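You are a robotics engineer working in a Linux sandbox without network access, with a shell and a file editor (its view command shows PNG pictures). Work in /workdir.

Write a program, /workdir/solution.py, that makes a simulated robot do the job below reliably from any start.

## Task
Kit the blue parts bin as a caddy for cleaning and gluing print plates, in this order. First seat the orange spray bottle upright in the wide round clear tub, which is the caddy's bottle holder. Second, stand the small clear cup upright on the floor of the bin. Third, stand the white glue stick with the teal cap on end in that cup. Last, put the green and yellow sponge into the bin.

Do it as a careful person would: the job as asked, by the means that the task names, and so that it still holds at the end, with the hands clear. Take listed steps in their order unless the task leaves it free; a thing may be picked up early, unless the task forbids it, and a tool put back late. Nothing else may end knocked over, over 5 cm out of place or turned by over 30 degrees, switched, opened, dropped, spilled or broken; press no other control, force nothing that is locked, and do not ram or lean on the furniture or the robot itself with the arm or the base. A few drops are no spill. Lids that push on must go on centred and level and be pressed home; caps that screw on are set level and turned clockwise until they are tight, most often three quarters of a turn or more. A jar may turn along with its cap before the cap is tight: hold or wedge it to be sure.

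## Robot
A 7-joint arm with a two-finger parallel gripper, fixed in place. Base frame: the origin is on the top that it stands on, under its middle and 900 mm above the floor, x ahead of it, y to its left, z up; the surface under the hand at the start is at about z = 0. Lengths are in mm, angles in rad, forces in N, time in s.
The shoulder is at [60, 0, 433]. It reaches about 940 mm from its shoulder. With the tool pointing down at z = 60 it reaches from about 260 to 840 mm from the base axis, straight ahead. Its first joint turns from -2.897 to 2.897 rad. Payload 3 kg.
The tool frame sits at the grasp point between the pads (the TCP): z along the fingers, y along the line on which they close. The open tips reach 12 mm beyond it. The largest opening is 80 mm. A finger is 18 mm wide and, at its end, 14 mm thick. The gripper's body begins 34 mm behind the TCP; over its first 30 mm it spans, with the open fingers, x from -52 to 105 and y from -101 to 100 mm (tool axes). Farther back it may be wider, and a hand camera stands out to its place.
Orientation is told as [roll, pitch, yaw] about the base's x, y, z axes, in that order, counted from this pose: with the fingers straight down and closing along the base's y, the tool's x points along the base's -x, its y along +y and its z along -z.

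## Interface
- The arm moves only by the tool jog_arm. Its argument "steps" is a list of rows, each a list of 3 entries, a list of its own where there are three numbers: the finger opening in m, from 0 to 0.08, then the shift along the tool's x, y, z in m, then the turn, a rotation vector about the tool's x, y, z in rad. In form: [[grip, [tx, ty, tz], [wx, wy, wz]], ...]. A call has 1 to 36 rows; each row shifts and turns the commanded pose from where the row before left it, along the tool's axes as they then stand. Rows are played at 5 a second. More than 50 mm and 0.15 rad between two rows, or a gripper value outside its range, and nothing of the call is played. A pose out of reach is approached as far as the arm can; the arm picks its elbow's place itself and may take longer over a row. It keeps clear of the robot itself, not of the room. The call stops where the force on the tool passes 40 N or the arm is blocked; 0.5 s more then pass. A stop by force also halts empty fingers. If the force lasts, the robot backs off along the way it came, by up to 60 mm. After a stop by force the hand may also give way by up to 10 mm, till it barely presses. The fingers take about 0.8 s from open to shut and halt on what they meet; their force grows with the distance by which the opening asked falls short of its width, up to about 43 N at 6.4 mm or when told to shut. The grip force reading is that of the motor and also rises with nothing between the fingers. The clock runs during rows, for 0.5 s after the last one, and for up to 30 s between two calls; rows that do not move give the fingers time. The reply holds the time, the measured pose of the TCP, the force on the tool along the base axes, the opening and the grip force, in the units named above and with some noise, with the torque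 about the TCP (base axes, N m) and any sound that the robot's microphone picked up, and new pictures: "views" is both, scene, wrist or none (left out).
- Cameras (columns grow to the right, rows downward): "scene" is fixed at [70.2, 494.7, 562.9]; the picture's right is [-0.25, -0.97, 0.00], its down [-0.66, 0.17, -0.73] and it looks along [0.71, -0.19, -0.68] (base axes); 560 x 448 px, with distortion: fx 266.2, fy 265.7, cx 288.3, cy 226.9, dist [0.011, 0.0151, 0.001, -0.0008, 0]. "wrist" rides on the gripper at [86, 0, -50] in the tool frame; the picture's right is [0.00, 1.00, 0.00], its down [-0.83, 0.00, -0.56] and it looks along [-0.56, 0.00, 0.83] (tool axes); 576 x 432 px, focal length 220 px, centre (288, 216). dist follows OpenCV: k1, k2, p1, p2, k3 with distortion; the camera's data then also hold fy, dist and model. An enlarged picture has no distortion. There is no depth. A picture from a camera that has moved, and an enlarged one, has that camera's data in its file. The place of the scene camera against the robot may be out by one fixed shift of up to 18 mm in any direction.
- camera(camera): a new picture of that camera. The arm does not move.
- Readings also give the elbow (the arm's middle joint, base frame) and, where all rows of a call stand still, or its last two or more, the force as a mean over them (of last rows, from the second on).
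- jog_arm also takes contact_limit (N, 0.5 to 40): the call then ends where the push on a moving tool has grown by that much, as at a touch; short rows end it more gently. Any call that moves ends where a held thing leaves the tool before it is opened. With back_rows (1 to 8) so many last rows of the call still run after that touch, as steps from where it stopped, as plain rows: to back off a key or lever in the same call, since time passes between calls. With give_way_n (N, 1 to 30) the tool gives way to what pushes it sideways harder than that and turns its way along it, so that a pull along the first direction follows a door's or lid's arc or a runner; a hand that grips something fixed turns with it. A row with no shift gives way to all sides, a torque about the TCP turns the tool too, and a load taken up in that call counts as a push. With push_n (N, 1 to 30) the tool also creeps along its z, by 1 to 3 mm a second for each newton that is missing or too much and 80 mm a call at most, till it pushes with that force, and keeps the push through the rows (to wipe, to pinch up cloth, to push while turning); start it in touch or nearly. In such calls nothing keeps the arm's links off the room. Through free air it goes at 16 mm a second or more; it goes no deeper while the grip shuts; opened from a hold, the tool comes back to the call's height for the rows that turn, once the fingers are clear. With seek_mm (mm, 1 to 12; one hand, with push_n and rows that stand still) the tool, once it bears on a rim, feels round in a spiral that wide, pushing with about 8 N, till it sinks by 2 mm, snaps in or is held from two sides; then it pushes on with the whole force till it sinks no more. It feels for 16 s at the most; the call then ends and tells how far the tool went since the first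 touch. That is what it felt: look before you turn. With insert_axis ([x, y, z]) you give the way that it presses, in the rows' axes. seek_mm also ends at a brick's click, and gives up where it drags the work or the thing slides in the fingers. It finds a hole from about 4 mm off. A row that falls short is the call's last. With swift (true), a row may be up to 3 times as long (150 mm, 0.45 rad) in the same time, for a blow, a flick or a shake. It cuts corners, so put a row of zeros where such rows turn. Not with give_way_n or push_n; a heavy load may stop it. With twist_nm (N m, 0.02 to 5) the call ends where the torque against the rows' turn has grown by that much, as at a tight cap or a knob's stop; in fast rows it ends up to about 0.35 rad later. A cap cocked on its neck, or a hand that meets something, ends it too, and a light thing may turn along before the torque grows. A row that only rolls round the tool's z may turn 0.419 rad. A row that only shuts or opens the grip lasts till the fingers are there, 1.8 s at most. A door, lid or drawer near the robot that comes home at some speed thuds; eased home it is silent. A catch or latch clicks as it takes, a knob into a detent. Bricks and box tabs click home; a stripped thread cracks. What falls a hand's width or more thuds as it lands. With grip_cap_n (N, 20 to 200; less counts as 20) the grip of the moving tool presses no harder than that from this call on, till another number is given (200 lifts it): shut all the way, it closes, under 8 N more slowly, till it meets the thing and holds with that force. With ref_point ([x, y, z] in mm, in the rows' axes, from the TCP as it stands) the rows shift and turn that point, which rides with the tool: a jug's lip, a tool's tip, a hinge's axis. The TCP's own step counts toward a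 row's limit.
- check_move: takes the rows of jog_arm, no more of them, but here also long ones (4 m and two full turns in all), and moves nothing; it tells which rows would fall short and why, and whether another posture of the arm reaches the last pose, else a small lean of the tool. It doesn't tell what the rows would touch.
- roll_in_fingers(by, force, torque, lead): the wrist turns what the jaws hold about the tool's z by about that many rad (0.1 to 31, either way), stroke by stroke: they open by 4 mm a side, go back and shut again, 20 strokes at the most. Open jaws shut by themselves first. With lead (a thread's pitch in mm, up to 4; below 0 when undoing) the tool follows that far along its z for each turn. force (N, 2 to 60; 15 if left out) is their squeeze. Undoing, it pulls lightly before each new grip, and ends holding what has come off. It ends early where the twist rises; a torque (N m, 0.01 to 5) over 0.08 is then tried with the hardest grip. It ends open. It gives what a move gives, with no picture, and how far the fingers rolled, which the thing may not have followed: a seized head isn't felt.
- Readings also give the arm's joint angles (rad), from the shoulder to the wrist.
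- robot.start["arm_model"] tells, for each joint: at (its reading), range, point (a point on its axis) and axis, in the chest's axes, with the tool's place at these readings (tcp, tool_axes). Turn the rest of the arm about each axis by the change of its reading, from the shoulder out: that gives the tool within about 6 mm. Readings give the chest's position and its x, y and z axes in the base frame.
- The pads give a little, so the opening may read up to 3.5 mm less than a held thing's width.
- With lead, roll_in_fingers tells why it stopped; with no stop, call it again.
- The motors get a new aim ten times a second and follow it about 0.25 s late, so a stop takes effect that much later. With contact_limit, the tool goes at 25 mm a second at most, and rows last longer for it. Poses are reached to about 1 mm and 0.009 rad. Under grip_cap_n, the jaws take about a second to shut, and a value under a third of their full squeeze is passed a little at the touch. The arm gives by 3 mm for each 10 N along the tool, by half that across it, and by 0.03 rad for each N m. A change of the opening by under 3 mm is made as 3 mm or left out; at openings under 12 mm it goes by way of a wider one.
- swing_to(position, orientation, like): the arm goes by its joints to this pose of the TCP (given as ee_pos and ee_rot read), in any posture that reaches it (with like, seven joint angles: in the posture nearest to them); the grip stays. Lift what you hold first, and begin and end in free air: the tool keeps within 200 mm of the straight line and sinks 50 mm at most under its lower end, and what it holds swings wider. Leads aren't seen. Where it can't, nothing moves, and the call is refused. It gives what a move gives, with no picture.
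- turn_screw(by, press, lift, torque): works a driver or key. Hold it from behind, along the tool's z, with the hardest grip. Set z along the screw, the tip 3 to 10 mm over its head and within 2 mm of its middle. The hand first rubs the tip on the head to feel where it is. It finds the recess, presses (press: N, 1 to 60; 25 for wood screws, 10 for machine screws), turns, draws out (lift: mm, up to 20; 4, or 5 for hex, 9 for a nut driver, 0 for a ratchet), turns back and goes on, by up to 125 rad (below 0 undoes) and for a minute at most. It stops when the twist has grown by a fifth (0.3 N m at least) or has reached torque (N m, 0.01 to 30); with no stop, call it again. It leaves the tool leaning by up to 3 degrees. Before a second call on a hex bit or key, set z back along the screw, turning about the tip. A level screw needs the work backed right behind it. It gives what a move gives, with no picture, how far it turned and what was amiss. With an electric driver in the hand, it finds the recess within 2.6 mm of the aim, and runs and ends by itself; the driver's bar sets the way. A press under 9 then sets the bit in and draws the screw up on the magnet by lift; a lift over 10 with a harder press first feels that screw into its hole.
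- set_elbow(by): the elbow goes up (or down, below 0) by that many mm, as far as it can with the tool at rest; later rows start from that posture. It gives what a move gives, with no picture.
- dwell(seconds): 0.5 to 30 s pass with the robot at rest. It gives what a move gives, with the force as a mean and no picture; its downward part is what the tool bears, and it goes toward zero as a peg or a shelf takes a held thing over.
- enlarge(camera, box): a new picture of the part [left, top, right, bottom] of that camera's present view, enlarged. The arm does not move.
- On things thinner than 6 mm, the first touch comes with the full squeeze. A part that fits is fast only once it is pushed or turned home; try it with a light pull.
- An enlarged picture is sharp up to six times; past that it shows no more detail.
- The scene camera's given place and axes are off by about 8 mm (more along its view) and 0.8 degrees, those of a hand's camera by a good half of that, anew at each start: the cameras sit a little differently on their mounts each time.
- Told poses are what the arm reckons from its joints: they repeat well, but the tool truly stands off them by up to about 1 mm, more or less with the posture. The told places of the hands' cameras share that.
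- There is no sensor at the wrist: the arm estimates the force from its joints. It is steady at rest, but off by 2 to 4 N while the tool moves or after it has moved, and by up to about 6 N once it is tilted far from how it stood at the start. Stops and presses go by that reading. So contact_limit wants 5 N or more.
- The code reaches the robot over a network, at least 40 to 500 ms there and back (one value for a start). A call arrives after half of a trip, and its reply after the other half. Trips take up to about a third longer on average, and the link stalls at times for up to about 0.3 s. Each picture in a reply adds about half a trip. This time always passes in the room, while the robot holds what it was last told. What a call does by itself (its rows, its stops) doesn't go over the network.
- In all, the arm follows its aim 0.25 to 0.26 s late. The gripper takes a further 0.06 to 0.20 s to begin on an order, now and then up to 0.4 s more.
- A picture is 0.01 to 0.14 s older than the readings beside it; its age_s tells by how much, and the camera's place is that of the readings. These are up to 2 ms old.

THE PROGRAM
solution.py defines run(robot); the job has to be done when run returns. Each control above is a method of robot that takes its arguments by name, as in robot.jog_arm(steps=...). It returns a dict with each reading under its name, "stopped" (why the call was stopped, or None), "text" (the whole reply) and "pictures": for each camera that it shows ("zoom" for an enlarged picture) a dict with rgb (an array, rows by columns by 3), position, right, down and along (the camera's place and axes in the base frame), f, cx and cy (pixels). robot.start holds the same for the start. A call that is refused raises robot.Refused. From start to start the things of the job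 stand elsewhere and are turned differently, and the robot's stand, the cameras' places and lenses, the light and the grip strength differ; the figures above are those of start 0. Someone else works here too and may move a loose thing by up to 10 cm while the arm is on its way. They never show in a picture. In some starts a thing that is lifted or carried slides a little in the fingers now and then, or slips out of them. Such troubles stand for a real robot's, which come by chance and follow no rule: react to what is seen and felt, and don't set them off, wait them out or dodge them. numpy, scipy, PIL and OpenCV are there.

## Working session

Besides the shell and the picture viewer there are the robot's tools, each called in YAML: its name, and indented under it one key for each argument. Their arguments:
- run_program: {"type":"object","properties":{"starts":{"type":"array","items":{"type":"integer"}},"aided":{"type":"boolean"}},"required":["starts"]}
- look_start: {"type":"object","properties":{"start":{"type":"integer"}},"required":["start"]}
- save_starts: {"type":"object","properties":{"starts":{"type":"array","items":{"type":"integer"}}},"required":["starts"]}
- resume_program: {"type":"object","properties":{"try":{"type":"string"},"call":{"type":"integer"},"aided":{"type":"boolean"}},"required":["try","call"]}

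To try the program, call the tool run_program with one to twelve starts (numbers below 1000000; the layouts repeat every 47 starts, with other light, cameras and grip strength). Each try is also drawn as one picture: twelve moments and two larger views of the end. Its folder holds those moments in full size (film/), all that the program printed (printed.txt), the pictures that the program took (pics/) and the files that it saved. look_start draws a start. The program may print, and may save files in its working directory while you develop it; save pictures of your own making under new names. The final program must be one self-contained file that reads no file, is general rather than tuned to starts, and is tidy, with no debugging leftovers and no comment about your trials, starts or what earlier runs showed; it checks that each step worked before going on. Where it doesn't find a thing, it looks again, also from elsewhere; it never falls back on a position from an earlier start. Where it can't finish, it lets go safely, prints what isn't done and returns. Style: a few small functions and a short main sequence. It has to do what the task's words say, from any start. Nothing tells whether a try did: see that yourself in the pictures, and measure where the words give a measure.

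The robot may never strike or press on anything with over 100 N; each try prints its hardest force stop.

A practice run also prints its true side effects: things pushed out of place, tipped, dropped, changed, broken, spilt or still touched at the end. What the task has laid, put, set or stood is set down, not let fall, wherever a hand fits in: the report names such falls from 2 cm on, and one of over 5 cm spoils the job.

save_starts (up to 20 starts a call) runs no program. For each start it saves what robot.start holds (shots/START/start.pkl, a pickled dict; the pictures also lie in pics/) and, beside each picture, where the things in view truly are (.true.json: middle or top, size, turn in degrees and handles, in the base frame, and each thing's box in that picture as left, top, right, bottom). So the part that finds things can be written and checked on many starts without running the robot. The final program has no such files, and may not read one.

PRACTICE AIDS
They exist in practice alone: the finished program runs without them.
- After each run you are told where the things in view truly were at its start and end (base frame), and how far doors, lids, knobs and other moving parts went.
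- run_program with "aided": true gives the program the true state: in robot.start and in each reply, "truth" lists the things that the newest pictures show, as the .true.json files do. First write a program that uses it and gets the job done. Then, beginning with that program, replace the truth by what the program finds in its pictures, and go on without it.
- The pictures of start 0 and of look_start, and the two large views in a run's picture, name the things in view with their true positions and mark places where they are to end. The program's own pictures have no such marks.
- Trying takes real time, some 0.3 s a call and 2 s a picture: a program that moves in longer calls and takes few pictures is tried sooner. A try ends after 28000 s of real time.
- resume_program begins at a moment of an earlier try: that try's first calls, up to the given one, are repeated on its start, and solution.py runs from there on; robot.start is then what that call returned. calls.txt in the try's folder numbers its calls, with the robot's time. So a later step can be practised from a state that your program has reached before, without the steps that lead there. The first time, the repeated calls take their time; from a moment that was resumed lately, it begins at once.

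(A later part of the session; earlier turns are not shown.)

```bash
cd /workdir && cat build.sh && cat dev/p1_geom.py dev/p0_log.py
```

```text
#!/bin/bash
cd /workdir; cat dev/p1_geom.py dev/p0_log.py dev/p2_plan.py dev/p3_fit.py dev/p3_see.py dev/p4_job.py $1 > solution.py; python3 -m py_compile solution.py
"""Kit the parts bin as a caddy: bottle in the tub, cup on the floor, glue stick in the cup, sponge.

Lengths are in mm, angles in degrees unless named otherwise, and poses are 4x4 matrices in the
base frame. A grasp is the pose of the tool in the frame of the thing that it holds.
"""
from dataclasses import dataclass, field

import cv2
import numpy as np
from scipy.ndimage import map_coordinates, maximum_filter1d
from scipy.spatial.transform import Rotation


class Stuck(Exception):
    """A step cannot be finished."""


# ---------------------------------------------------------------- geometry

def pose(x=0.0, y=0.0, z=0.0, yaw=0.0, pitch=0.0, roll=0.0):
    matrix = np.eye(4)
    matrix[:3, :3] = Rotation.from_euler("xyz", [roll, pitch, yaw], degrees=True).as_matrix()
    matrix[:3, 3] = x, y, z
    return matrix


def moved(frame, points):
    return np.asarray(points, float) @ frame[:3, :3].T + frame[:3, 3]


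def raised(frame, height):
    return pose(z=height) @ frame


def apart(a, b):
    return np.linalg.norm(a[:3, 3] - b[:3, 3])


def dot(a, b):
    return (a * b).sum(-1, keepdims=True)


def unit(v):
    return v / (np.linalg.norm(v, axis=-1, keepdims=True) + 1e-9)


def ring(z, rx, ry=None, x=0.0, count=24):
    angle = np.linspace(0, 2 * np.pi, count, endpoint=False)
    return np.c_[x + rx * np.cos(angle), (ry or rx) * np.sin(angle), np.full(count, z)]


def rings(*levels):
    return np.vstack([ring(*level) for level in levels])


def slab(profile, half_width):
    """Corners of an (x, z) profile drawn out to both sides along y."""
    return np.array([(x, y, z) for x, z in profile for y in (-half_width, half_width)], float)


def block(xs, ys, zs):
    return np.array([(x, y, z) for x in xs for y in ys for z in zs], float)


def pad(x, y, zs):
    """A block with its upright edges cut off."""
    return np.vstack([block((-x, x), (3 - y, y - 3), zs), block((3 - x, x - 3), (-y, y), zs)])


def cloud(corners, spacing=20):
    """Points that fill the box round the corners."""
    return block(*(np.linspace(low, high, int((high - low) / spacing) + 2)
                   for low, high in zip(corners.min(0), corners.max(0))))


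def outline(corners, spacing):
    """Evenly spaced points round the convex hull of 2D points."""
    hull = cv2.convexHull(np.float32(corners))[:, 0]
    hull = np.vstack([hull, hull[:1]])
    way = np.r_[0, np.linalg.norm(np.diff(hull, axis=0), axis=1).cumsum()]
    at = np.arange(0, way[-1], spacing)
    return np.c_[np.interp(at, way, hull[:, 0]), np.interp(at, way, hull[:, 1])]


def skirt(corners):
    """Points on the curtain that hangs from a convex part: what a descending hand must miss."""
    edge = outline(corners[:, :2], 8)
    top = corners[:, 2].max()
    return np.vstack([np.c_[edge, np.full(len(edge), z)] for z in np.arange(top, top / 3, -16)])


# ---------------------------------------------------------------- the things

DOWN = pose(pitch=180)
SPINS = np.array([pose(yaw=yaw) for yaw in range(0, 360, 15)])


def grasps(point, leans):
    """Grasps that close along the y of `point`, lean toward its x, with the camera on either side."""
    return [point @ pose(pitch=lean) @ pose(yaw=flip) @ DOWN for lean in leans for flip in (0, 180)]


@dataclass
class Grip:
    """One way to hold a thing: the grasps, the widths it may read, the openings to come and go with, the squeeze."""
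    grasps: list
    widths: tuple
    opening: float
    parting: float
    force: float


@dataclass(eq=False)
class Thing:
    """Convex parts as (colour, corners), with the telling one first and no colour for those not looked at;
    grips; the turns that leave its shape the same; its poses at rest, with the one it is set down in first."""
    name: str
    parts: list
    grips: list = field(default_factory=list)
    twins: np.ndarray = field(default_factory=lambda: SPINS[:1])
    rests: list = field(default_factory=lambda: [pose()])

    @property
    def corners(self):
        return np.vstack([corners for _, corners in self.parts])

    def middle(self, place):
        return moved(place, self.corners.min(0) + np.ptp(self.corners, axis=0) / 2)


LEANS = (0, 5, -5, 10, -10, 18, -18, 26, -26, 35, -35, 45, -45)

BOTTLE = Thing("spray bottle", [
    ("orange", rings((0, 40, 25), (80, 41, 25.5), (134, 14))),
    ("white", np.vstack([slab([(-20, 186), (-20, 219), (43, 222), (43, 202)], 12),
                         slab([(-40, 185), (-32, 212), (-22, 221), (43, 224)], 8)])),
    ("orange", block((43, 55), (-7.5, 7.5), (203, 217))),
    (None, rings((135, 14), (152, 17), (175, 17))),
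    (None, slab([(32, 192), (42, 192), (48, 170), (46, 150), (41, 150)], 6))],
    [Grip(grasps(pose(z=200), LEANS[:5]) + grasps(pose(z=205), LEANS[5:9]) + grasps(pose(z=212), LEANS[9:11])
          + grasps(pose(x=-14, z=208), (-35, -45, -55)) + grasps(pose(x=-26, z=204), (-60, -70)), (19, 30), 64, 44, 200),
     Grip(grasps(pose(z=139, yaw=90), (75, -75, 90, -90)), (22, 40), 52, 52, 200)],
    rests=[pose(), pose(z=26, roll=90), pose(z=26, roll=-90)])
CUP = Thing("cup", [("clear", rings((0, 28), (85, 36.3))), ("rim", ring(85, 35.2))],
            [Grip(grasps(pose(y=34.5, z=76), LEANS[:5]) + grasps(pose(y=34.5, z=80), LEANS[5:]), (1, 9), 30, 8, 20),
             Grip(grasps(pose(x=6, z=60), (75, 90)), (45, 74), 80, 80, 20)], SPINS,
            [pose(), pose(z=28, pitch=84.4)])
GLUE = Thing("glue stick", [("teal", rings((62, 12.3), (96, 12.3))), ("white", rings((0, 12), (62, 12)))],
             [Grip(grasps(pose(z=87), LEANS) + grasps(pose(x=6, z=80), (55, 65, 75)), (19, 28), 56, 30, 25)], SPINS,
             [pose(), pose(z=12, pitch=90)])
SPONGE = Thing("sponge", [("yellow", pad(45, 31, (-17, 8))), ("green", pad(45, 31, (8, 16)))],
               [Grip(grasps(pose(x=30, z=7), (0, 10, 20, 30)), (12, 66), 80, 80, 20),
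                Grip([grasp for y in (0, -17, 17)
                      for grasp in grasps(pose(39, y, pitch=90) @ pose(yaw=90), LEANS[:5] + (-45, 45))], (3, 38), 60, 46, 20)],
               np.array([pose(yaw=yaw, roll=roll) for yaw in (0, 180) for roll in (0, 180)]),
               [pose(z=48, pitch=-90), pose(z=16.5), pose(z=16.5, roll=180), pose(z=32, roll=90)])
TUB = Thing("tub", [("clear", rings((0, 51), (83, 56))), ("rim", ring(82, 55))], twins=SPINS)
BIN = Thing("bin", [("blue", np.vstack([block((-71, 71), (-112, 112), (0,)), block((-75.5, 75.5), (-117.5, 117.5), (125,))])),
                    (None, block((-72, 72), (-114, 114), (0, 125)))],
            [Grip([grasp for x in (-73.5, 73.5) for y in (-85, -55, -25)
                   for grasp in grasps(pose(x, y, 117, yaw=90), (0,))], (1, 9), 26, 26, 30)])
FLOOR = 4           # thickness of the floors of bin, tub and cup


# ---------------------------------------------------------------- DEV
import pickle, time, warnings
warnings.filterwarnings('ignore')
SHOTS = []
def log(*a):
    out = []
    for v in a:
        if isinstance(v, dict) and "ee_pos" in v:
            out.append(f"t={v['time']} p={v['ee_pos']} r={v['ee_rot']} F={v['force']} w={v['width']} ff={v['finger_force']} q={np.round(v['joint angles'],2).tolist()}" + (f" STOP {v['stopped']}" if v['stopped'] else ""))
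            extra = [l for l in v["text"].split("\n") if l.split(":")[0] not in ("time","ee_pos","ee_rot","force","ft_torque","width","finger_force","joint angles","elbow","chest position","chest axes") and not l.startswith("joints allow") and "mean" not in l and l != v['stopped']]
            if extra: out.append("TEXT " + " | ".join(extra))
        else: out.append(str(v))
    with open("log.txt", "a") as f: f.write(" ".join(out) + "\n")
def fmt(T):
    return f"{T[:3,3].round(1).tolist()} rpy{Rotation.from_matrix(T[:3,:3]).as_euler('xyz',degrees=True).round(1).tolist()}"


NAMES={"alcohol spray bottle":BOTTLE,"rinsing cup":CUP,"glue stick":GLUE,"sponge":SPONGE,"parts bin":BIN,"sample tub":TUB}
def true_pose(t):
    thing=NAMES[t["name"]]
    if thing is SPONGE:
        c=np.array(t["corners"]); e=[c[1]-c[0],c[2]-c[1]]; e.sort(key=lambda v:-np.hypot(*v[:2]))
        yaw=np.degrees(np.arctan2(e[0][1],e[0][0]))
        if t["top_z"]-t["centre"][2]>38: return pose(*t["centre"],yaw+90,-90)
        if t["top_z"]-t["centre"][2]>26: return pose(*t["centre"],yaw,0,90)
        return pose(*t["centre"],yaw)
    p=pose(*t["centre"][:2],t["foot_top_z"][0],t["yaw"])
    if thing is BOTTLE: p=p@pose(yaw=180)@pose(x=-7.5)
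    return p
TRUTH = {}
class Spy:
    def __init__(s, robot): s.r = robot; s.start = robot.start; s.last = robot.start; s.note(robot.start)
    def note(s, r):
        for t in r.get("truth") or []:
            if t["name"] in NAMES and "centre" in t: TRUTH[t["name"]] = t
    def __getattr__(s, name):
        f = getattr(s.r, name)
        if name == "Refused": return f
        def g(**k):
            r = f(**k); s.note(r)
            for p in (r.get("pictures") or {}).values():
                p = dict(p); p["png"] = cv2.imencode(".jpg" if 0 else ".png", p.pop("rgb"))[1]
                SHOTS.append(dict(tag=name, pic=p, ee=(s.last["ee_pos"], s.last["ee_rot"]), width=s.last["width"], truth=dict(TRUTH)))
            if "ee_pos" in r: s.last = r
            return r
        return g
def keep(tag, *a): SHOTS.append(dict(tag=tag, data=[{k.name: v for k, v in x.items()} if isinstance(x, dict) else x for x in a]))
def report(tag, thing, place, score, *more):
    t = [t for n, t in TRUTH.items() if NAMES[n] is thing]; e = ""
    if t:
        T = true_pose(t[0]); d = thing.middle(place) - (t[0]["centre"] if (t[0].get("tilt") or 0) > 20 else thing.middle(T))
        e = f"err {d.round(1).tolist()}" + (f" yaw {np.degrees(np.arctan2(*(place[:3,:3] @ T[:3,:3].T)[1::-1,0])):.1f}" if thing.twins is not SPINS else "") + (f" tilt {t[0]['tilt']}" if t[0].get("tilt") else "")
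    log("see", f"#{len(SHOTS)}", tag, thing.name, f"{score:.2f}", fmt(place), e, *more)
```

```bash
cd /workdir && cat dev/p2_plan.py
```

```text
# ---------------------------------------------------------------- what the arm can reach and clear

SHOULDER = np.array([60.0, 0.0, 433.0])
UPPER_ARM, FOREARM, FOREARM_KINK = 326.6, 392.8, np.radians(12.1)
STRETCH = (222, 713)            # usable distances from the shoulder to the wrist
LAST_JOINT = (-3.6, 2.03)       # rad
HOVER = 280                     # height of the tool's point at which an empty hand clears everything
STAND = np.vstack([skirt(block((0, 150), (-215, 215), (100,))), skirt(ring(420, 85, x=60))])
HAND = [block((-20, 20), (-102, 102), (-104, -34)), block((-52, -20), (-17, 17), (-83, -41)),
        block((20, 108), (-13, 13), (-95, -44)), block((20, 68), (-68, -20), (-145, -104))]
FINGER = block((-10, 10), (0, 14.5), (-34, 12))     # bends outward toward the palm
HAND_CLOUD = np.vstack([cloud(part) for part in HAND] + [ring(z, 45, count=12) for z in range(-290, -100, 25)])
CELL, CORNER, CELLS = 6, np.array([-60, -900]), (190, 300)      # the grid of the bench's maps
CARRY_GAP = 26                  # kept under a carried thing: it has not far to fall if it slips


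def finger_points(opening):
    """One set of corners for each finger."""
    corners = np.vstack([FINGER, block((-11, 11), (11, 26), (-34, -23))]) + (0, opening / 2, 0)
    return np.array([corners, corners * (1, -1, 1)])


def posture(tools):
    """Elbow-up posture: wrist (from the shoulder), its cross axis and the last three joints (rad)."""
    along = tools[:, :3, 2]
    flange = tools[:, :3, 3] - 207 * along - SHOULDER
    crank = unit(np.cross(along, np.cross([0, 0, 1], flange)))
    for _ in range(8):
        wrist = flange - 88 * crank
        span = np.linalg.norm(wrist, axis=1, keepdims=True)
        normal = unit(np.cross([0, 0, 1], wrist))
        cosine = (span ** 2 + FOREARM ** 2 - UPPER_ARM ** 2) / (2 * span * FOREARM)
        dip = np.arccos(cosine.clip(-1, 1)) + FOREARM_KINK
        forearm = (wrist * np.cos(dip) - np.cross(wrist, normal) * np.sin(dip)) / span
        across = unit(forearm - along * dot(forearm, along))
        crank = across * np.where(dot(across, crank) < 0, -1, 1)
    axis = np.cross(crank, along)
    twist = np.arctan2(dot(np.cross(normal, axis), forearm), dot(normal, axis))
    bend = np.arctan2(dot(forearm, crank), dot(forearm, along))
    last = np.arctan2(dot(crank, tools[:, :3, 1]), -dot(crank, tools[:, :3, 0]))
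    return wrist, axis, np.hstack([twist, bend, np.where(last > 2.35, last - 2 * np.pi, last)])


def reach_margin(tools):
    """How far each pose lies within the arm's limits; 20 or more is plenty, below 0 is outside."""
    wrist, _, joints = posture(tools)
    span = np.linalg.norm(wrist, axis=1)
    twist, bend, last = joints.T
    return np.min([2 * (span - STRETCH[0]), 2 * (STRETCH[1] - span), 30 * (1.7 - abs(twist)),
                   80 * (bend + 0.5), 80 * (2.9 - bend),
                   100 * (last - LAST_JOINT[0]), 100 * (LAST_JOINT[1] - last)], axis=0)


def box_distance(points, corners):
    low, high = corners.min(0), corners.max(0)
    beyond = abs(points - np.float32(low + high) / 2) - np.float32(high - low) / 2
    return np.sqrt((beyond.clip(min=0) ** 2).sum(-1)) + beyond.max(-1).clip(max=0)


def lowest(tools, corners):
    return (tools[:, 2, :3] @ corners.T).min(1) + tools[:, 2, 3]


def clearance(tools, opening, obstacles):
    """Least distance from the fingers, hand and wrist to the obstacle points, for each pose."""
    result = np.full(len(tools), 99.0)
    for first in range(0, len(tools), 100):
        some = tools[first:first + 100]
        centres = some[:, :3, 3] - 60 * some[:, :3, 2]
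        near = obstacles[box_distance(obstacles, centres) < 230]
        if len(near) == 0:
            continue
        local = np.float32((near - some[:, None, :3, 3]) @ some[:, :3, :3])
        gaps = [box_distance(local, part) for part in HAND]
        gaps.append(np.maximum(np.hypot(local[..., 0], local[..., 1]) - 45, abs(local[..., 2] + 195) - 92))
        local[..., 1] = abs(local[..., 1]) - opening / 2 - (-0.57 * (local[..., 2] + 4)).clip(0, 11)
        gaps.append(box_distance(local, FINGER))
        wrist, axis, _ = posture(some)
        offset = near - (SHOULDER + wrist)[:, None]
        gaps.append(np.linalg.norm(offset - dot(offset, axis[:, None]).clip(-10, 70) * axis[:, None], axis=2) - 52)
        result[first:first + 100] = np.min(gaps, axis=(0, 2))
    return result


def disc(radius):
    return cv2.getStructuringElement(cv2.MORPH_ELLIPSE, (2 * round(radius / CELL) + 1,) * 2)


def stamp(heights, things, height=None):
    """The map with the outlines of the things, given with their places, filled in."""
    heights = heights.copy()
    for thing, place in things:
        corners = moved(place, thing.corners)
        hull = cv2.convexHull(np.int32(((corners[:, :2] - CORNER) / CELL).round())[:, ::-1].copy())
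        cv2.fillConvexPoly(heights, hull, corners[:, 2].max() if height is None else height)
    return heights


def sink(heights, tools, points):
    """For each pose, how deep the deepest of the points that it carries lies under the map."""
    world = points @ tools[:, :3, :3].transpose(0, 2, 1) + tools[:, None, :3, 3]
    cells = np.int32((world[..., :2] - CORNER) / CELL + 0.5).clip(0, np.array(CELLS) - 1)
    return (heights[cells[..., 0], cells[..., 1]] - world[..., 2]).max(1)


def skirts(places, but):
    return np.vstack([STAND] + [skirt(moved(place, corners)) for thing, place in places.items()
                                if thing is not but for colour, corners in thing.parts if colour != "rim"])


class Room:
    """What stands in the way while one thing is handled: known things, and a height map of the rest."""

    def __init__(self, places, clutter, but):
        others = sorted(((thing, place) for thing, place in places.items() if thing is not but),
                        key=lambda other: moved(other[1], other[0].corners)[:, 2].max())
        self.points = skirts(places, but)
        self.clutter = cv2.dilate(clutter, disc(6))
        self.relief = cv2.dilate(np.maximum(clutter, stamp(0 * clutter, others)), disc(20))

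    def rate(self, tools, opening):
        """Merit of poses that are come at from above; below 0 a pose cannot be used."""
        fingers = np.vstack(finger_points(opening))
        body = lowest(tools, np.vstack(HAND))
        margin = np.min([reach_margin(tools), reach_margin(raised(tools, 40)) + 8, body - 3,
                         20 * (lowest(tools, fingers) - 1)], axis=0)
        fit = margin > 0
        margin[fit] = np.minimum(margin[fit], clearance(tools[fit], opening, self.points) - 1)
        ease = 1 - 0.1 * np.arccos(-tools[:, 2, 2].clip(-1, 1)) - 0.008 * (55 - body).clip(min=0)
        ease[fit] *= np.interp(sink(self.clutter, tools[fit], np.vstack([HAND_CLOUD, fingers])),
                               (-3, 6, 40), (1, 0.25, 0.02))
        return np.where(margin > 0, 30 * np.tanh(margin / 18) * ease, -1)


def within_reach(tools):
    """The poses, each shifted toward or away from the shoulder as far as the arm needs."""
    tools = tools.copy()
    for _ in range(4):
        span = np.linalg.norm(posture(tools)[0], axis=1, keepdims=True)
        tools[:, :3, 3] += 1.1 * (span.clip(*STRETCH) - span) * unit((tools[:, :3, 3] - SHOULDER) * [1, 1, 0])
    return tools


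def line(start, end, step, turn=0.1):
    """Poses after `start` on the straight way to `end`, `step` mm and `turn` rad apart at most."""
    spin = Rotation.from_matrix(start[:3, :3].T @ end[:3, :3]).as_rotvec()
    count = int(max(apart(start, end) / step, np.linalg.norm(spin) / turn)) + 1
    share = np.arange(1, count + 1)[:, None] / count
    tools = np.tile(start, (count, 1, 1))
    tools[:, :3, :3] = start[:3, :3] @ Rotation.from_rotvec(share * spin).as_matrix()
    tools[:, :3, 3] += share * (end - start)[:3, 3]
    return tools


def arcs(start, end):
    """Ways round the shoulder from `start` to `end`, for each sense of turning about the vertical."""
    change = Rotation.from_matrix(end[:3, :3] @ start[:3, :3].T)
    *_, qz, qw = change.as_quat(canonical=True)
    yaw = 2 * np.arctan2(qz, qw)
    tip = (Rotation.from_euler("z", -yaw) * change).as_rotvec()
    ends = np.array([start[:3, 3], end[:3, 3]]) - SHOULDER
    polar = np.c_[np.hypot(ends[:, 0], ends[:, 1]), np.arctan2(ends[:, 1], ends[:, 0]), ends[:, 2]]
    for turn in (yaw, yaw - 2 * np.pi, yaw + 2 * np.pi):
        count = int(max(apart(start, end) / 18, (abs(turn) + np.linalg.norm(tip)) / 0.07)) + 2
        share = (1 - np.cos(np.linspace(0, np.pi, count + 1)[1:, None])) / 2
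        radius, bearing, height = (polar[0] + share * (polar[1] - polar[0])).T
        tools = np.tile(start, (count, 1, 1))
        turning = Rotation.from_euler("z", share * turn) * Rotation.from_rotvec(share * tip)
        tools[:, :3, :3] = turning.as_matrix() @ start[:3, :3]
        tools[:, :3, 3] = SHOULDER + np.c_[radius * np.cos(bearing), radius * np.sin(bearing), height]
        yield tools


def crossing(start, end, last_joint):
    """The way round the shoulder that turns in the sense that the last joint has room for."""
    def overrun(tools):
        angles = np.unwrap(np.r_[last_joint, posture(tools)[2][:, 2]])
        return abs(angles - angles.clip(*LAST_JOINT))[1:].mean() + 1e-4 * len(tools)

    return min((within_reach(tools) for tools in arcs(start, end)), key=overrun)


# ---------------------------------------------------------------- moving

class Arm:
    """The robot's moves in terms of poses; `reading` is its latest reply."""

    def __init__(self, robot):
        self.robot = robot
        self.reading = robot.start
        self.opening = 80.0

    @property
    def tool(self):
        roll, pitch, yaw = np.degrees(self.reading["ee_rot"])
        return pose(*self.reading["ee_pos"], yaw, pitch, roll) @ DOWN

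    @property
    def joints(self):
        return self.reading["joint angles"]

    def jog(self, steps, **limits):
        rows = [[self.opening / 1000, (step[:3, 3] / 1000).tolist(),
                 Rotation.from_matrix(step[:3, :3]).as_rotvec().tolist()] for step in steps]
        self.reading = self.robot.jog_arm(steps=rows, **limits)
        log("   jog", len(rows), limits, self.reading)
        return not self.reading["stopped"]

    def raise_elbow(self, tolerance):
        """Turning the hand swings the elbow aside, where it has less room and reach."""
        if abs(self.joints[2]) > tolerance:
            self.reading = self.robot.set_elbow(by=150)
            log("   elbow", self.reading)

    def follow(self, tools, step=25, **limits):
        """Go through the poses, `step` mm a row at most; False if something stopped the arm or it fell short."""
        path = [self.tool]
        for tool in tools:
            path += list(line(path[-1], tool, step, 0.14))
        for first in range(1, len(path), 36):
            self.raise_elbow(0.3 if first > 1 else np.inf)
            leg = np.array([self.tool] + path[first:first + 36])
            if not self.jog(np.linalg.inv(leg[:-1]) @ leg[1:], **limits):
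                return False
        if apart(self.tool, path[-1]) >= 8: log("   SHORT", round(apart(self.tool, path[-1]), 1))
        return apart(self.tool, path[-1]) < 8

    def move(self, target, step=20, **limits):
        return self.follow([target], step, **limits)

    def travel(self, target, level=HOVER):
        """Take the empty hand up to `level`, across and down to a pose in free air."""
        start, end = (raised(tool, max(level - tool[2, 3], 0)) for tool in (self.tool, target))
        across = within_reach(np.vstack([line(self.tool, start, 30), crossing(start, end, self.joints[6])]))
        arrived = self.follow(across, 35)
        self.raise_elbow(0.12)
        return arrived and self.follow(within_reach(line(self.tool, target, 30)), 35)

    def carry(self, target, load, relief):
        """Take the `load`, points in the tool's frame, to above the target, no higher than the way asks."""
        way = np.vstack([self.tool[None], crossing(self.tool, target, self.joints[6])])
        need = np.maximum(sink(relief, way, load) + CARRY_GAP, sink(relief, way, HAND_CLOUD) + 15)
        way[:, 2, 3] = maximum_filter1d(way[:, 2, 3] + need, 3)
        log("   carry heights", (way[:, 2, 3] + (way[:, 2, :3] @ load.T).min(1)).round().astype(int).tolist())
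        arrived = self.follow(within_reach(way))
        self.raise_elbow(0.2)
        return arrived

    def fingers(self, opening, force=200):
        self.opening = float(opening)
        self.jog([np.eye(4)], grip_cap_n=force)
        self.jog([np.eye(4)] * 2)

    def holds(self, grip):
        return self.opening == 0 and grip.widths[0] < self.reading["width"] < grip.widths[1]
```

```bash
cd /workdir && cat dev/p3_fit.py dev/p3_see.py
```

```text
# ---------------------------------------------------------------- seeing

# log(red / green), log(blue / green); the last two only keep other things out of the rest
COLOURS = {"wood": (0.36, -0.69), "orange": (0.76, -1.25), "blue": (-0.38, 0.54), "white": (0.07, -0.14),
           "teal": (-0.58, -0.14), "green": (-0.33, -0.54), "yellow": (0.14, -0.9),
           "scarlet": (1.4, 0.0), "bright green": (-1.15, -0.8)}
COMPASS = np.float32(ring(0, 1, count=32)[:, :2].T)


def chromaticity(rgb):
    logs = np.log(cv2.GaussianBlur(np.float32(rgb), (0, 0), 0.6) + 4)
    return logs, logs[..., [0, 2]] - logs[..., 1:2]


def colour_cast(picture):
    """How far the bench's wood lies off its usual colour under this light and camera."""
    offsets = chromaticity(picture["rgb"])[1].reshape(-1, 2) - COLOURS["wood"]
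    return np.median(np.vstack([offsets[(abs(offsets) < (0.15, 0.3)).all(1)], (0, 0)]), axis=0)


class View:
    """A picture of the hand's camera, as one map for each colour; `fingers` are corners of what blocks it."""

    def __init__(self, picture, fingers, cast, mount):
        self.told = np.eye(4)
        self.told[:3] = np.c_[picture["right"], picture["down"], picture["along"], picture["position"]]
        self.mount = mount
        self.focus, self.centre = picture["f"], np.float32([picture["cx"] - 0.5, picture["cy"] - 0.5])
        logs, chroma = chromaticity(picture["rgb"])
        red, green, blue = logs.transpose(2, 0, 1)
        offsets = np.float32([chroma - cast - colour for colour in COLOURS.values()])
        likeness = np.exp(-np.linalg.norm(offsets, axis=-1) / 0.04) + 1e-20
        self.maps = dict(zip(COLOURS, likeness / likeness.sum(0)))
        self.maps["white"] *= ((green - 4.0) / 0.5).clip(0, 1)
        self.maps["green"] *= (green - 2.4).clip(0, 1)
        self.maps["bare"] = np.float32((np.linalg.norm(offsets[0] / (0.11, 0.26), axis=-1) < 1) & (red > 3.8))
        self.maps["red"] = red
        self.maps["cool"] = (blue - red + 1).clip(0, 1)             # blue that mirrors the bench turns grey
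        self.maps["clear"] = -abs(red - 4.1) - abs(blue - red)      # clear plastic dulls what is behind it
        self.maps["shown"] = np.pad(np.ones_like(green)[2:-2, 2:-2], 2)
        for corners in fingers:
            cv2.fillConvexPoly(self.maps["shown"], cv2.convexHull(np.int32(self.project(corners)[0])), 0)

    def project(self, points):
        """Pixels and depths of points; those behind the camera land outside the picture."""
        local = np.float32(moved(np.linalg.inv(self.told @ self.mount), points))
        depth = local[..., 2:].clip(min=5)
        return np.float32(local[..., :2] / depth * self.focus + self.centre + 1e4 * (depth == 5)), depth

    def read(self, name, pixels):
        return map_coordinates(self.maps[name], [pixels[..., 1], pixels[..., 0]], order=1, mode="nearest")

    def border(self, colour, inside, outside):
        """From -1 to 1: how well a patch of that colour ends, or a rim runs, between each pair of pixels."""
        if colour == "rim":
            across = np.multiply.outer(np.linspace(-0.5, 0.5, 5), outside - inside)
            over, along = (abs(np.diff(self.read("red", (inside + outside) / 2 + way), axis=0)).sum(0)
                           for way in (across, across[..., ::-1] * (1, -1)))
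            return 1.3 * (over - along) / (over + along + 0.06)
        within, beyond = (self.read("cool" if colour == "blue" else colour, side) for side in (inside, outside))
        if colour == "clear":
            return np.tanh((within - beyond) / 0.1) * np.exp(-((within - beyond) / 1.3) ** 2)
        if colour == "white":
            beyond *= 1 - np.tanh(abs(self.read("red", inside) - self.read("red", outside)) / 0.3)
        return within - beyond


def silhouettes(pixels, count):
    """Points, outward normals and spacing along the convex outline of each set of pixels."""
    corners = np.take_along_axis(pixels, (pixels @ COMPASS).argmax(1)[..., None], 1)
    sides = np.roll(corners, -1, 1) - corners
    lengths = np.linalg.norm(sides, axis=2)
    ends = lengths.cumsum(1)
    at = (np.arange(count) + 0.5) / count * ends[:, -1:]
    side = np.arange(len(pixels))[:, None], (at[..., None] > ends[:, None]).sum(2)
    along = unit(sides[side])
    points = corners[side] + along * (at - ends[side] + lengths[side])[..., None]
    return points, along[..., ::-1] * (1, -1), ends[:, -1:] / count


def fit_score(views, thing, poses, reach, count=60):
    """For each pose, the share of the thing's visible outlines along which its colours end, give or take `reach`."""
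    found, expected = np.zeros(len(poses)), np.zeros(len(poses))
    for view in views:
        shapes = [(colour, *view.project(corners @ poses[:, :3, :3].transpose(0, 2, 1) + poses[:, None, :3, 3]))
                  for colour, corners in thing.parts if colour]
        solids = [shape for shape in shapes if shape[0] not in ("clear", "rim")]
        for colour, pixels, depth in shapes:
            scale = view.focus / depth.mean(1)
            points, normals, spacing = silhouettes(pixels, count)
            offsets = np.array([0.35, 1])[:, None, None, None] * normals * (reach * scale[..., None] + 0.5)
            step = view.border(colour, points - offsets, points + offsets)
            weight = spacing / scale * view.read("shown", points)
            for other_colour, other, other_depth in (shape for shape in solids if shape[1] is not pixels):
                depth_inside = ((other @ COMPASS).max(1, keepdims=True) - points @ COMPASS).min(2) / scale
                hides = (other_colour == colour) | (other_depth.mean(1) < depth.mean(1))
                weight *= 1 - hides * (depth_inside / 2 + 0.5).clip(0, 1)
            found += (step.mean(0) * weight).sum(1)
            expected += weight.sum(1) + 0.05 * count * (spacing / scale)[:, 0] * (depth.min(1)[:, 0] > 5)
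    return found / (expected + 1)


def refine(views, thing, place, reaches=(8, 3, 1.2)):
    """Climb to the best fit by sliding and turning the thing on what it rests on; gives place and score."""
    lever = np.ptp(moved(place, thing.corners)[:, :2], axis=0).max() / 2
    for reach in reaches:
        for stride in (reach / 2, reach / 5):
            shifts = np.array([pose(x, y, yaw=np.degrees(turn / lever))
                               for x, y, turn in stride * block((0, -1, 1), (0, -1, 1), (0, -1, 1))])
            for _ in range(8):
                middle = pose(*thing.middle(place))
                trials = middle @ shifts @ np.linalg.inv(middle) @ place
                scores = fit_score(views, thing, trials, reach)
                if scores.max() < scores[0] + 1e-4:
                    break
                place = trials[scores.argmax()]
    return place, fit_score(views, thing, place[None], 2.5)[0]


def cue(view, thing, points):
    """How much each point looks like the thing: in colour or, if it is clear, duller than what is around."""
    pixels = view.project(points)[0]
    if thing.parts[0][0] == "clear":
        value = np.median([view.border("clear", pixels, view.project(points + offset)[0])
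                           for offset in ring(0, 62, count=8)], axis=0)
    else:
        value = sum(view.read(colour, pixels) for colour in {part[0] for part in thing.parts} - {None, "white"})
    return (value - 0.2) * view.read("shown", pixels)


def search(views, thing, rests, middle, span):
    """Fits with their scores, best first, among the ways of resting anywhere within `span` of `middle`."""
    line_up = np.arange(-span, span + 1, 5)
    cells = block(middle[0] + line_up, middle[1] + line_up, (0,))
    corners = thing.parts[0][1]
    reach = max(np.ptp(corners[:, 1]) / 9, 9)
    fits = []
    for rest in rests:
        heart = moved(rest, corners).mean(0)
        cues = np.mean([cue(view, thing, cells + (0, 0, heart[2])) for view in views], axis=0)
        cues = cv2.GaussianBlur(cues.reshape(len(line_up), -1), (0, 0), reach / 3, borderType=cv2.BORDER_CONSTANT)
        peaks = np.flatnonzero((cues == cv2.dilate(cues, np.ones((5, 5)))) & (cues >= cues.max() - 0.7 * abs(cues.max())))
        likely = cells[peaks[np.argsort(-cues.flat[peaks])[:10]]]
        likely = (likely[:, None] + 1.3 * reach * block((0, -1, 1), (0, -1, 1), (0,))).reshape(-1, 3)
        spins = SPINS[:1] if thing.twins is SPINS and rest[2, 2] > 0.9 else SPINS
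        poses = np.tile(spins @ pose(*-heart[:2]) @ rest, (len(likely), 1, 1))
        poses[:, :3, 3] += likely.repeat(len(spins), axis=0)
        scores = fit_score(views, thing, poses, reach, 20)
        for _ in range(4):
            best = poses[scores.argmax()]
            fits.append(refine(views, thing, best, (1.6 * reach, reach / 1.5, 3)))
            scores[(abs(poses - best)[:, :3] < (0.5, 0.5, 0.5, 30)).all((1, 2))] = -1
    fits.sort(key=lambda fit: -fit[1])
    log("      search", thing.name, [(f[0][:3, 3].round().tolist(), round(f[1], 2)) for f in fits[:4]])
    return fits


def calibrate(views, middle):
    """The camera's true seat on the hand: that with which all views agree on the bench's grain."""
    line_up = np.arange(-450, 450, 3)
    bench = block(middle[0] + line_up, middle[1] + line_up, (0,)).reshape(len(line_up), -1, 3)

    def plan_views(name, seat):
        for view in views:
            view.mount = pose(*seat[:3], *seat[3:] / 6)
        return np.array([cv2.remap(view.maps[name], view.project(bench)[0], None, cv2.INTER_LINEAR) for view in views])

    def mismatch(seat):
        def smooth(image, mask, width):
            return cv2.GaussianBlur(image * mask, (0, 0), width) / (cv2.GaussianBlur(mask, (0, 0), width) + 1e-6)
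        grain = masks * [smooth(image, mask, blur) - smooth(image, mask, 2 * blur)
                         for image, mask in zip(plan_views("red", seat), masks)]
        return (grain - grain.sum(0) / masks.sum(0).clip(min=1))[masks > 0]

    seat = np.zeros(6)
    for blur in (2.5, 1.2, 0.7):
        masks = np.float32([cv2.erode(bare, np.ones((7, 7))) > 0.99 for bare in plan_views("bare", seat)])
        masks *= masks.sum(0) > 1
        for _ in range(5):
            error = mismatch(seat)
            slopes = np.array([mismatch(seat + nudge) - mismatch(seat - nudge) for nudge in np.eye(6) / 2])
            weighted = slopes / (1 + (error / (3 * np.median(abs(error)))) ** 2)
            seat -= 1.4 * np.linalg.solve(weighted @ slopes.T + 1e-4 * np.eye(6), weighted @ error)
    log("mount", seat.round(2))
    return pose(*seat[:3], *seat[3:] / 6)


def carve(views, places):
    """Where the bench is bare, and how high whatever else stands on it can be, given what was seen past it."""
    grid = block(*(corner + CELL * np.arange(count) for corner, count in zip(CORNER, CELLS)), (0,))
    levels = np.arange(0, 130, 10)
    free = np.zeros((len(levels), *CELLS), bool)
    for view in views:
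        speckle = cv2.cornerMinEigenVal(view.maps["red"].copy(), 7)     # tells cork from the grain of wood
        bare = view.maps["bare"] * view.maps["shown"] * (speckle < 0.019 ** 2)
        for cells, level in zip(free, levels):
            pixels, depth = view.project(grid.reshape(*CELLS, 3) + (0, 0, level))
            cells |= (cv2.remap(bare, pixels, None, cv2.INTER_LINEAR) > 0.99) & (depth[..., 0] < 620)
    loose = [(thing, place) for thing, place in places.items() if thing is not TUB]
    known = cv2.dilate(stamp(np.zeros(CELLS, np.float32), loose, 1), disc(12)) > 0
    heights = cv2.morphologyEx(np.float32(10 * (~free).cumprod(0).sum(0) * ~known), cv2.MORPH_OPEN, disc(6))
    bench = cv2.morphologyEx(np.uint8(free[0]), cv2.MORPH_CLOSE, disc(130))
    return bench & (heights == 0), heights * bench


class Eyes:
    """What the hand's camera has shown: the places of the things, the bare bench and the clutter on it."""

    SURE = 0.3      # the least score of a fit that is believed

    def __init__(self, arm):
        self.arm = arm
        self.first = arm.robot.start["pictures"]["wrist"]
        self.cast = colour_cast(self.first)
        self.mount = pose()
        self.camera = np.linalg.inv(arm.tool) @ self.view(self.first).told
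        self.places = {}
        self.bare = self.clutter = None

    def view(self, picture):
        fingers = moved(self.arm.tool, finger_points(self.arm.reading["width"]))
        return View(picture, fingers, self.cast, self.mount)

    def look(self):
        return self.view(self.arm.robot.camera(camera="wrist")["pictures"]["wrist"])

    def zoom(self, points):
        """An enlarged view that takes in the points, as far as the camera sees them."""
        local = moved(np.linalg.inv(self.arm.tool @ self.camera), points)
        centre = np.array([self.first["cx"], self.first["cy"]])
        pixels = local[:, :2] / local[:, 2:].clip(min=20) * self.first["f"] + centre
        low = (pixels.min(0) - 15).clip(0, 2 * centre - 100)
        box = np.r_[low, (pixels.max(0) + 15).clip(low + 100, 2 * centre)].astype(int).tolist()
        return self.view(self.arm.robot.enlarge(camera="wrist", box=box)["pictures"]["zoom"])

    def circle(self, centre, height):
        """Stop at three stations round a point, with the camera on another side each time."""
        for turn in (-75, 45, 165)[::1 if self.arm.joints[6] > -0.8 else -1]:
            station = pose(*centre[:2], height, bearing(centre) + turn) @ pose(-40) @ DOWN
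            if self.arm.travel(station, height):
                yield

    def sweep(self, heading, radius, height):
        centre = moved(pose(*SHOULDER, heading), (radius, 0, 0))
        return [self.look() for _ in self.circle(centre, height)]

    def find_bin(self, views):
        """Its y is taken to lead away from the robot. False if the views do not show it."""
        place = search(views, BIN, BIN.rests, (450, 0), 750)[0][0]
        self.places[BIN] = place @ pose(yaw=180 * (within(place, pose(*SHOULDER))[1] > 0))
        log("bin", fmt(self.places[BIN]), fit_score(views, BIN, place[None], 25).round(2))
        return fit_score(views, BIN, place[None], 25)[0] > 0.2

    def survey(self):
        """Find the bin, then look over the bench before and beside it, away from the wall behind."""
        scene = self.arm.robot.start["pictures"]["scene"]
        if not (self.find_bin([self.view(self.first), View(scene, [], colour_cast(scene), pose())])
                or self.find_bin(self.sweep(bearing(self.arm.tool[:3, 3]), 310, 400))):
            raise Stuck("the bin is not to be seen")
        views = self.sweep(bearing(self.places[BIN][:3, 3]), 380, 390)
        self.find_bin(views)
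        views += self.sweep(bearing(self.places[BIN][:3, 3]), radius(self.places[BIN]) - 60, 330)
        views += self.sweep(bearing(SHOULDER + self.places[BIN][:3, 1]), 620, 360)
        self.mount = calibrate(views, 0.8 * self.places[BIN][:2, 3])
        keep("mount", self.mount)
        for view in views:
            view.mount = self.mount
        self.places[BIN] = refine(views, BIN, self.places[BIN])[0]
        for thing in (BOTTLE, CUP, GLUE, SPONGE):
            place, score = search(views, thing, thing.rests, 0.7 * self.places[BIN][:2, 3], 600)[0]
            report("survey", thing, place, score)
            if score > 0.5 * self.SURE:
                self.places[thing] = place
        self.bare, self.clutter = carve(views, self.places)
        keep("maps", self.bare, self.clutter, dict(self.places))

    def confirm(self, thing):
        """From where the hand is: whether the thing is still at its place, which is made more exact."""
        expected = self.places[thing]
        place, score = refine([self.zoom(moved(expected, thing.corners))], thing, expected, (5, 2.5, 1.2))
        report("confirm", thing, place, score)
        if score < self.SURE or apart(place, expected) > 8:
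            return False
        self.places[thing] = place
        return True

    def study(self, thing, around):
        """Look from three sides at a place, or at the bin if it is in there; True if the thing is found."""
        inside = over_bin(self.places, around)
        centre = self.places[BIN][:3, 3] if inside else around
        region = block((-90, 90), (-90, 90), (0, 100)) + (*centre[:2], 0)
        region = moved(self.places[BIN], BIN.corners) if inside else region
        if thing in self.places:
            region = np.vstack([region, moved(self.places[thing], thing.corners)])
        views = [self.zoom(region) for _ in self.circle(centre, HOVER + 20)]
        found = False
        for other, expected in list(self.places.items()):
            if other is thing or inside and over_bin(self.places, other.middle(expected)):
                place, score = refine(views, other, expected)
                report("study", other, place, score)
                if score > self.SURE:
                    self.places[other], found = place, found or other is thing
        if not found:
            rests = [raised(rest, FLOOR * inside) for rest in thing.rests]
            place, score = refine(views, thing, search(views, thing, rests, centre, 130)[0][0], (3, 1.2))
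            report("near by", thing, place, score)
            if score > self.SURE:
                self.places[thing], found = place, True
        return found

    def find(self, thing, around=None):
        """Look where the thing should be; failing that, over the whole bench, each time from elsewhere."""
        if around is not None and self.study(thing, around):
            return
        heading = bearing(SHOULDER + self.places[BIN][:3, 1])
        for near, far, height in ((380, 660, 350), (320, 540, 300)):
            self.places.pop(thing, None)
            views = self.sweep(heading, near, height) + self.sweep(heading, far, height)
            for place, _ in search(views, thing, thing.rests, 0.7 * self.places[BIN][:2, 3], 600)[:2]:
                self.places[thing] = place
                if self.study(thing, thing.middle(place)):
                    return
        self.places.pop(thing)
        raise Stuck(f"the {thing.name} is not to be found")

    def sag(self, thing, place):
        """How far below `place` the held thing seems to hang, and how clearly it shows."""
        depths = np.arange(-10, 42, 1.5)
        trials = np.array([pose(x, y, -depth) @ place for depth in depths for x, y, _ in ring(0, 2, count=4)])
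        scores = fit_score([self.look()], thing, trials, 4).reshape(len(depths), -1).max(1)
        report("sag", thing, raised(place, -depths[scores.argmax()]), scores.max(), depths[scores.argmax()])
        return depths[scores.argmax()], scores.max()

    def free_spots(self, thing):
        """Up to three bare places with room round them, on the robot's side of the bin, easy to reach."""
        others = [(other, place) for other, place in self.places.items() if other is not thing]
        room = CELL * cv2.distanceTransform(stamp(self.bare, others, 0), cv2.DIST_L2, 5)
        spots = CORNER + CELL * np.argwhere(room > 48)
        sides = (spots - self.places[BIN][:2, 3]) @ self.places[BIN][:2, 0] * near_side(self.places)
        merits = (3 * room[room > 48].clip(max=90) - abs(np.hypot(*(spots - SHOULDER[:2]).T) - 560)
                  - 0.3 * np.hypot(*(spots - self.places[thing][:2, 3]).T) - 1e4 * (sides < 100))
        chosen = []
        for spot in spots[np.argsort(-merits)[:(merits > -1e3).sum()]]:
            if len(chosen) < 3 and all(np.hypot(*(spot - other)) > 70 for other in chosen):
                chosen.append(spot)
        log("   spots", [within(self.places[BIN], pose(*spot))[:2].round().tolist() for spot in chosen])
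        return chosen
```

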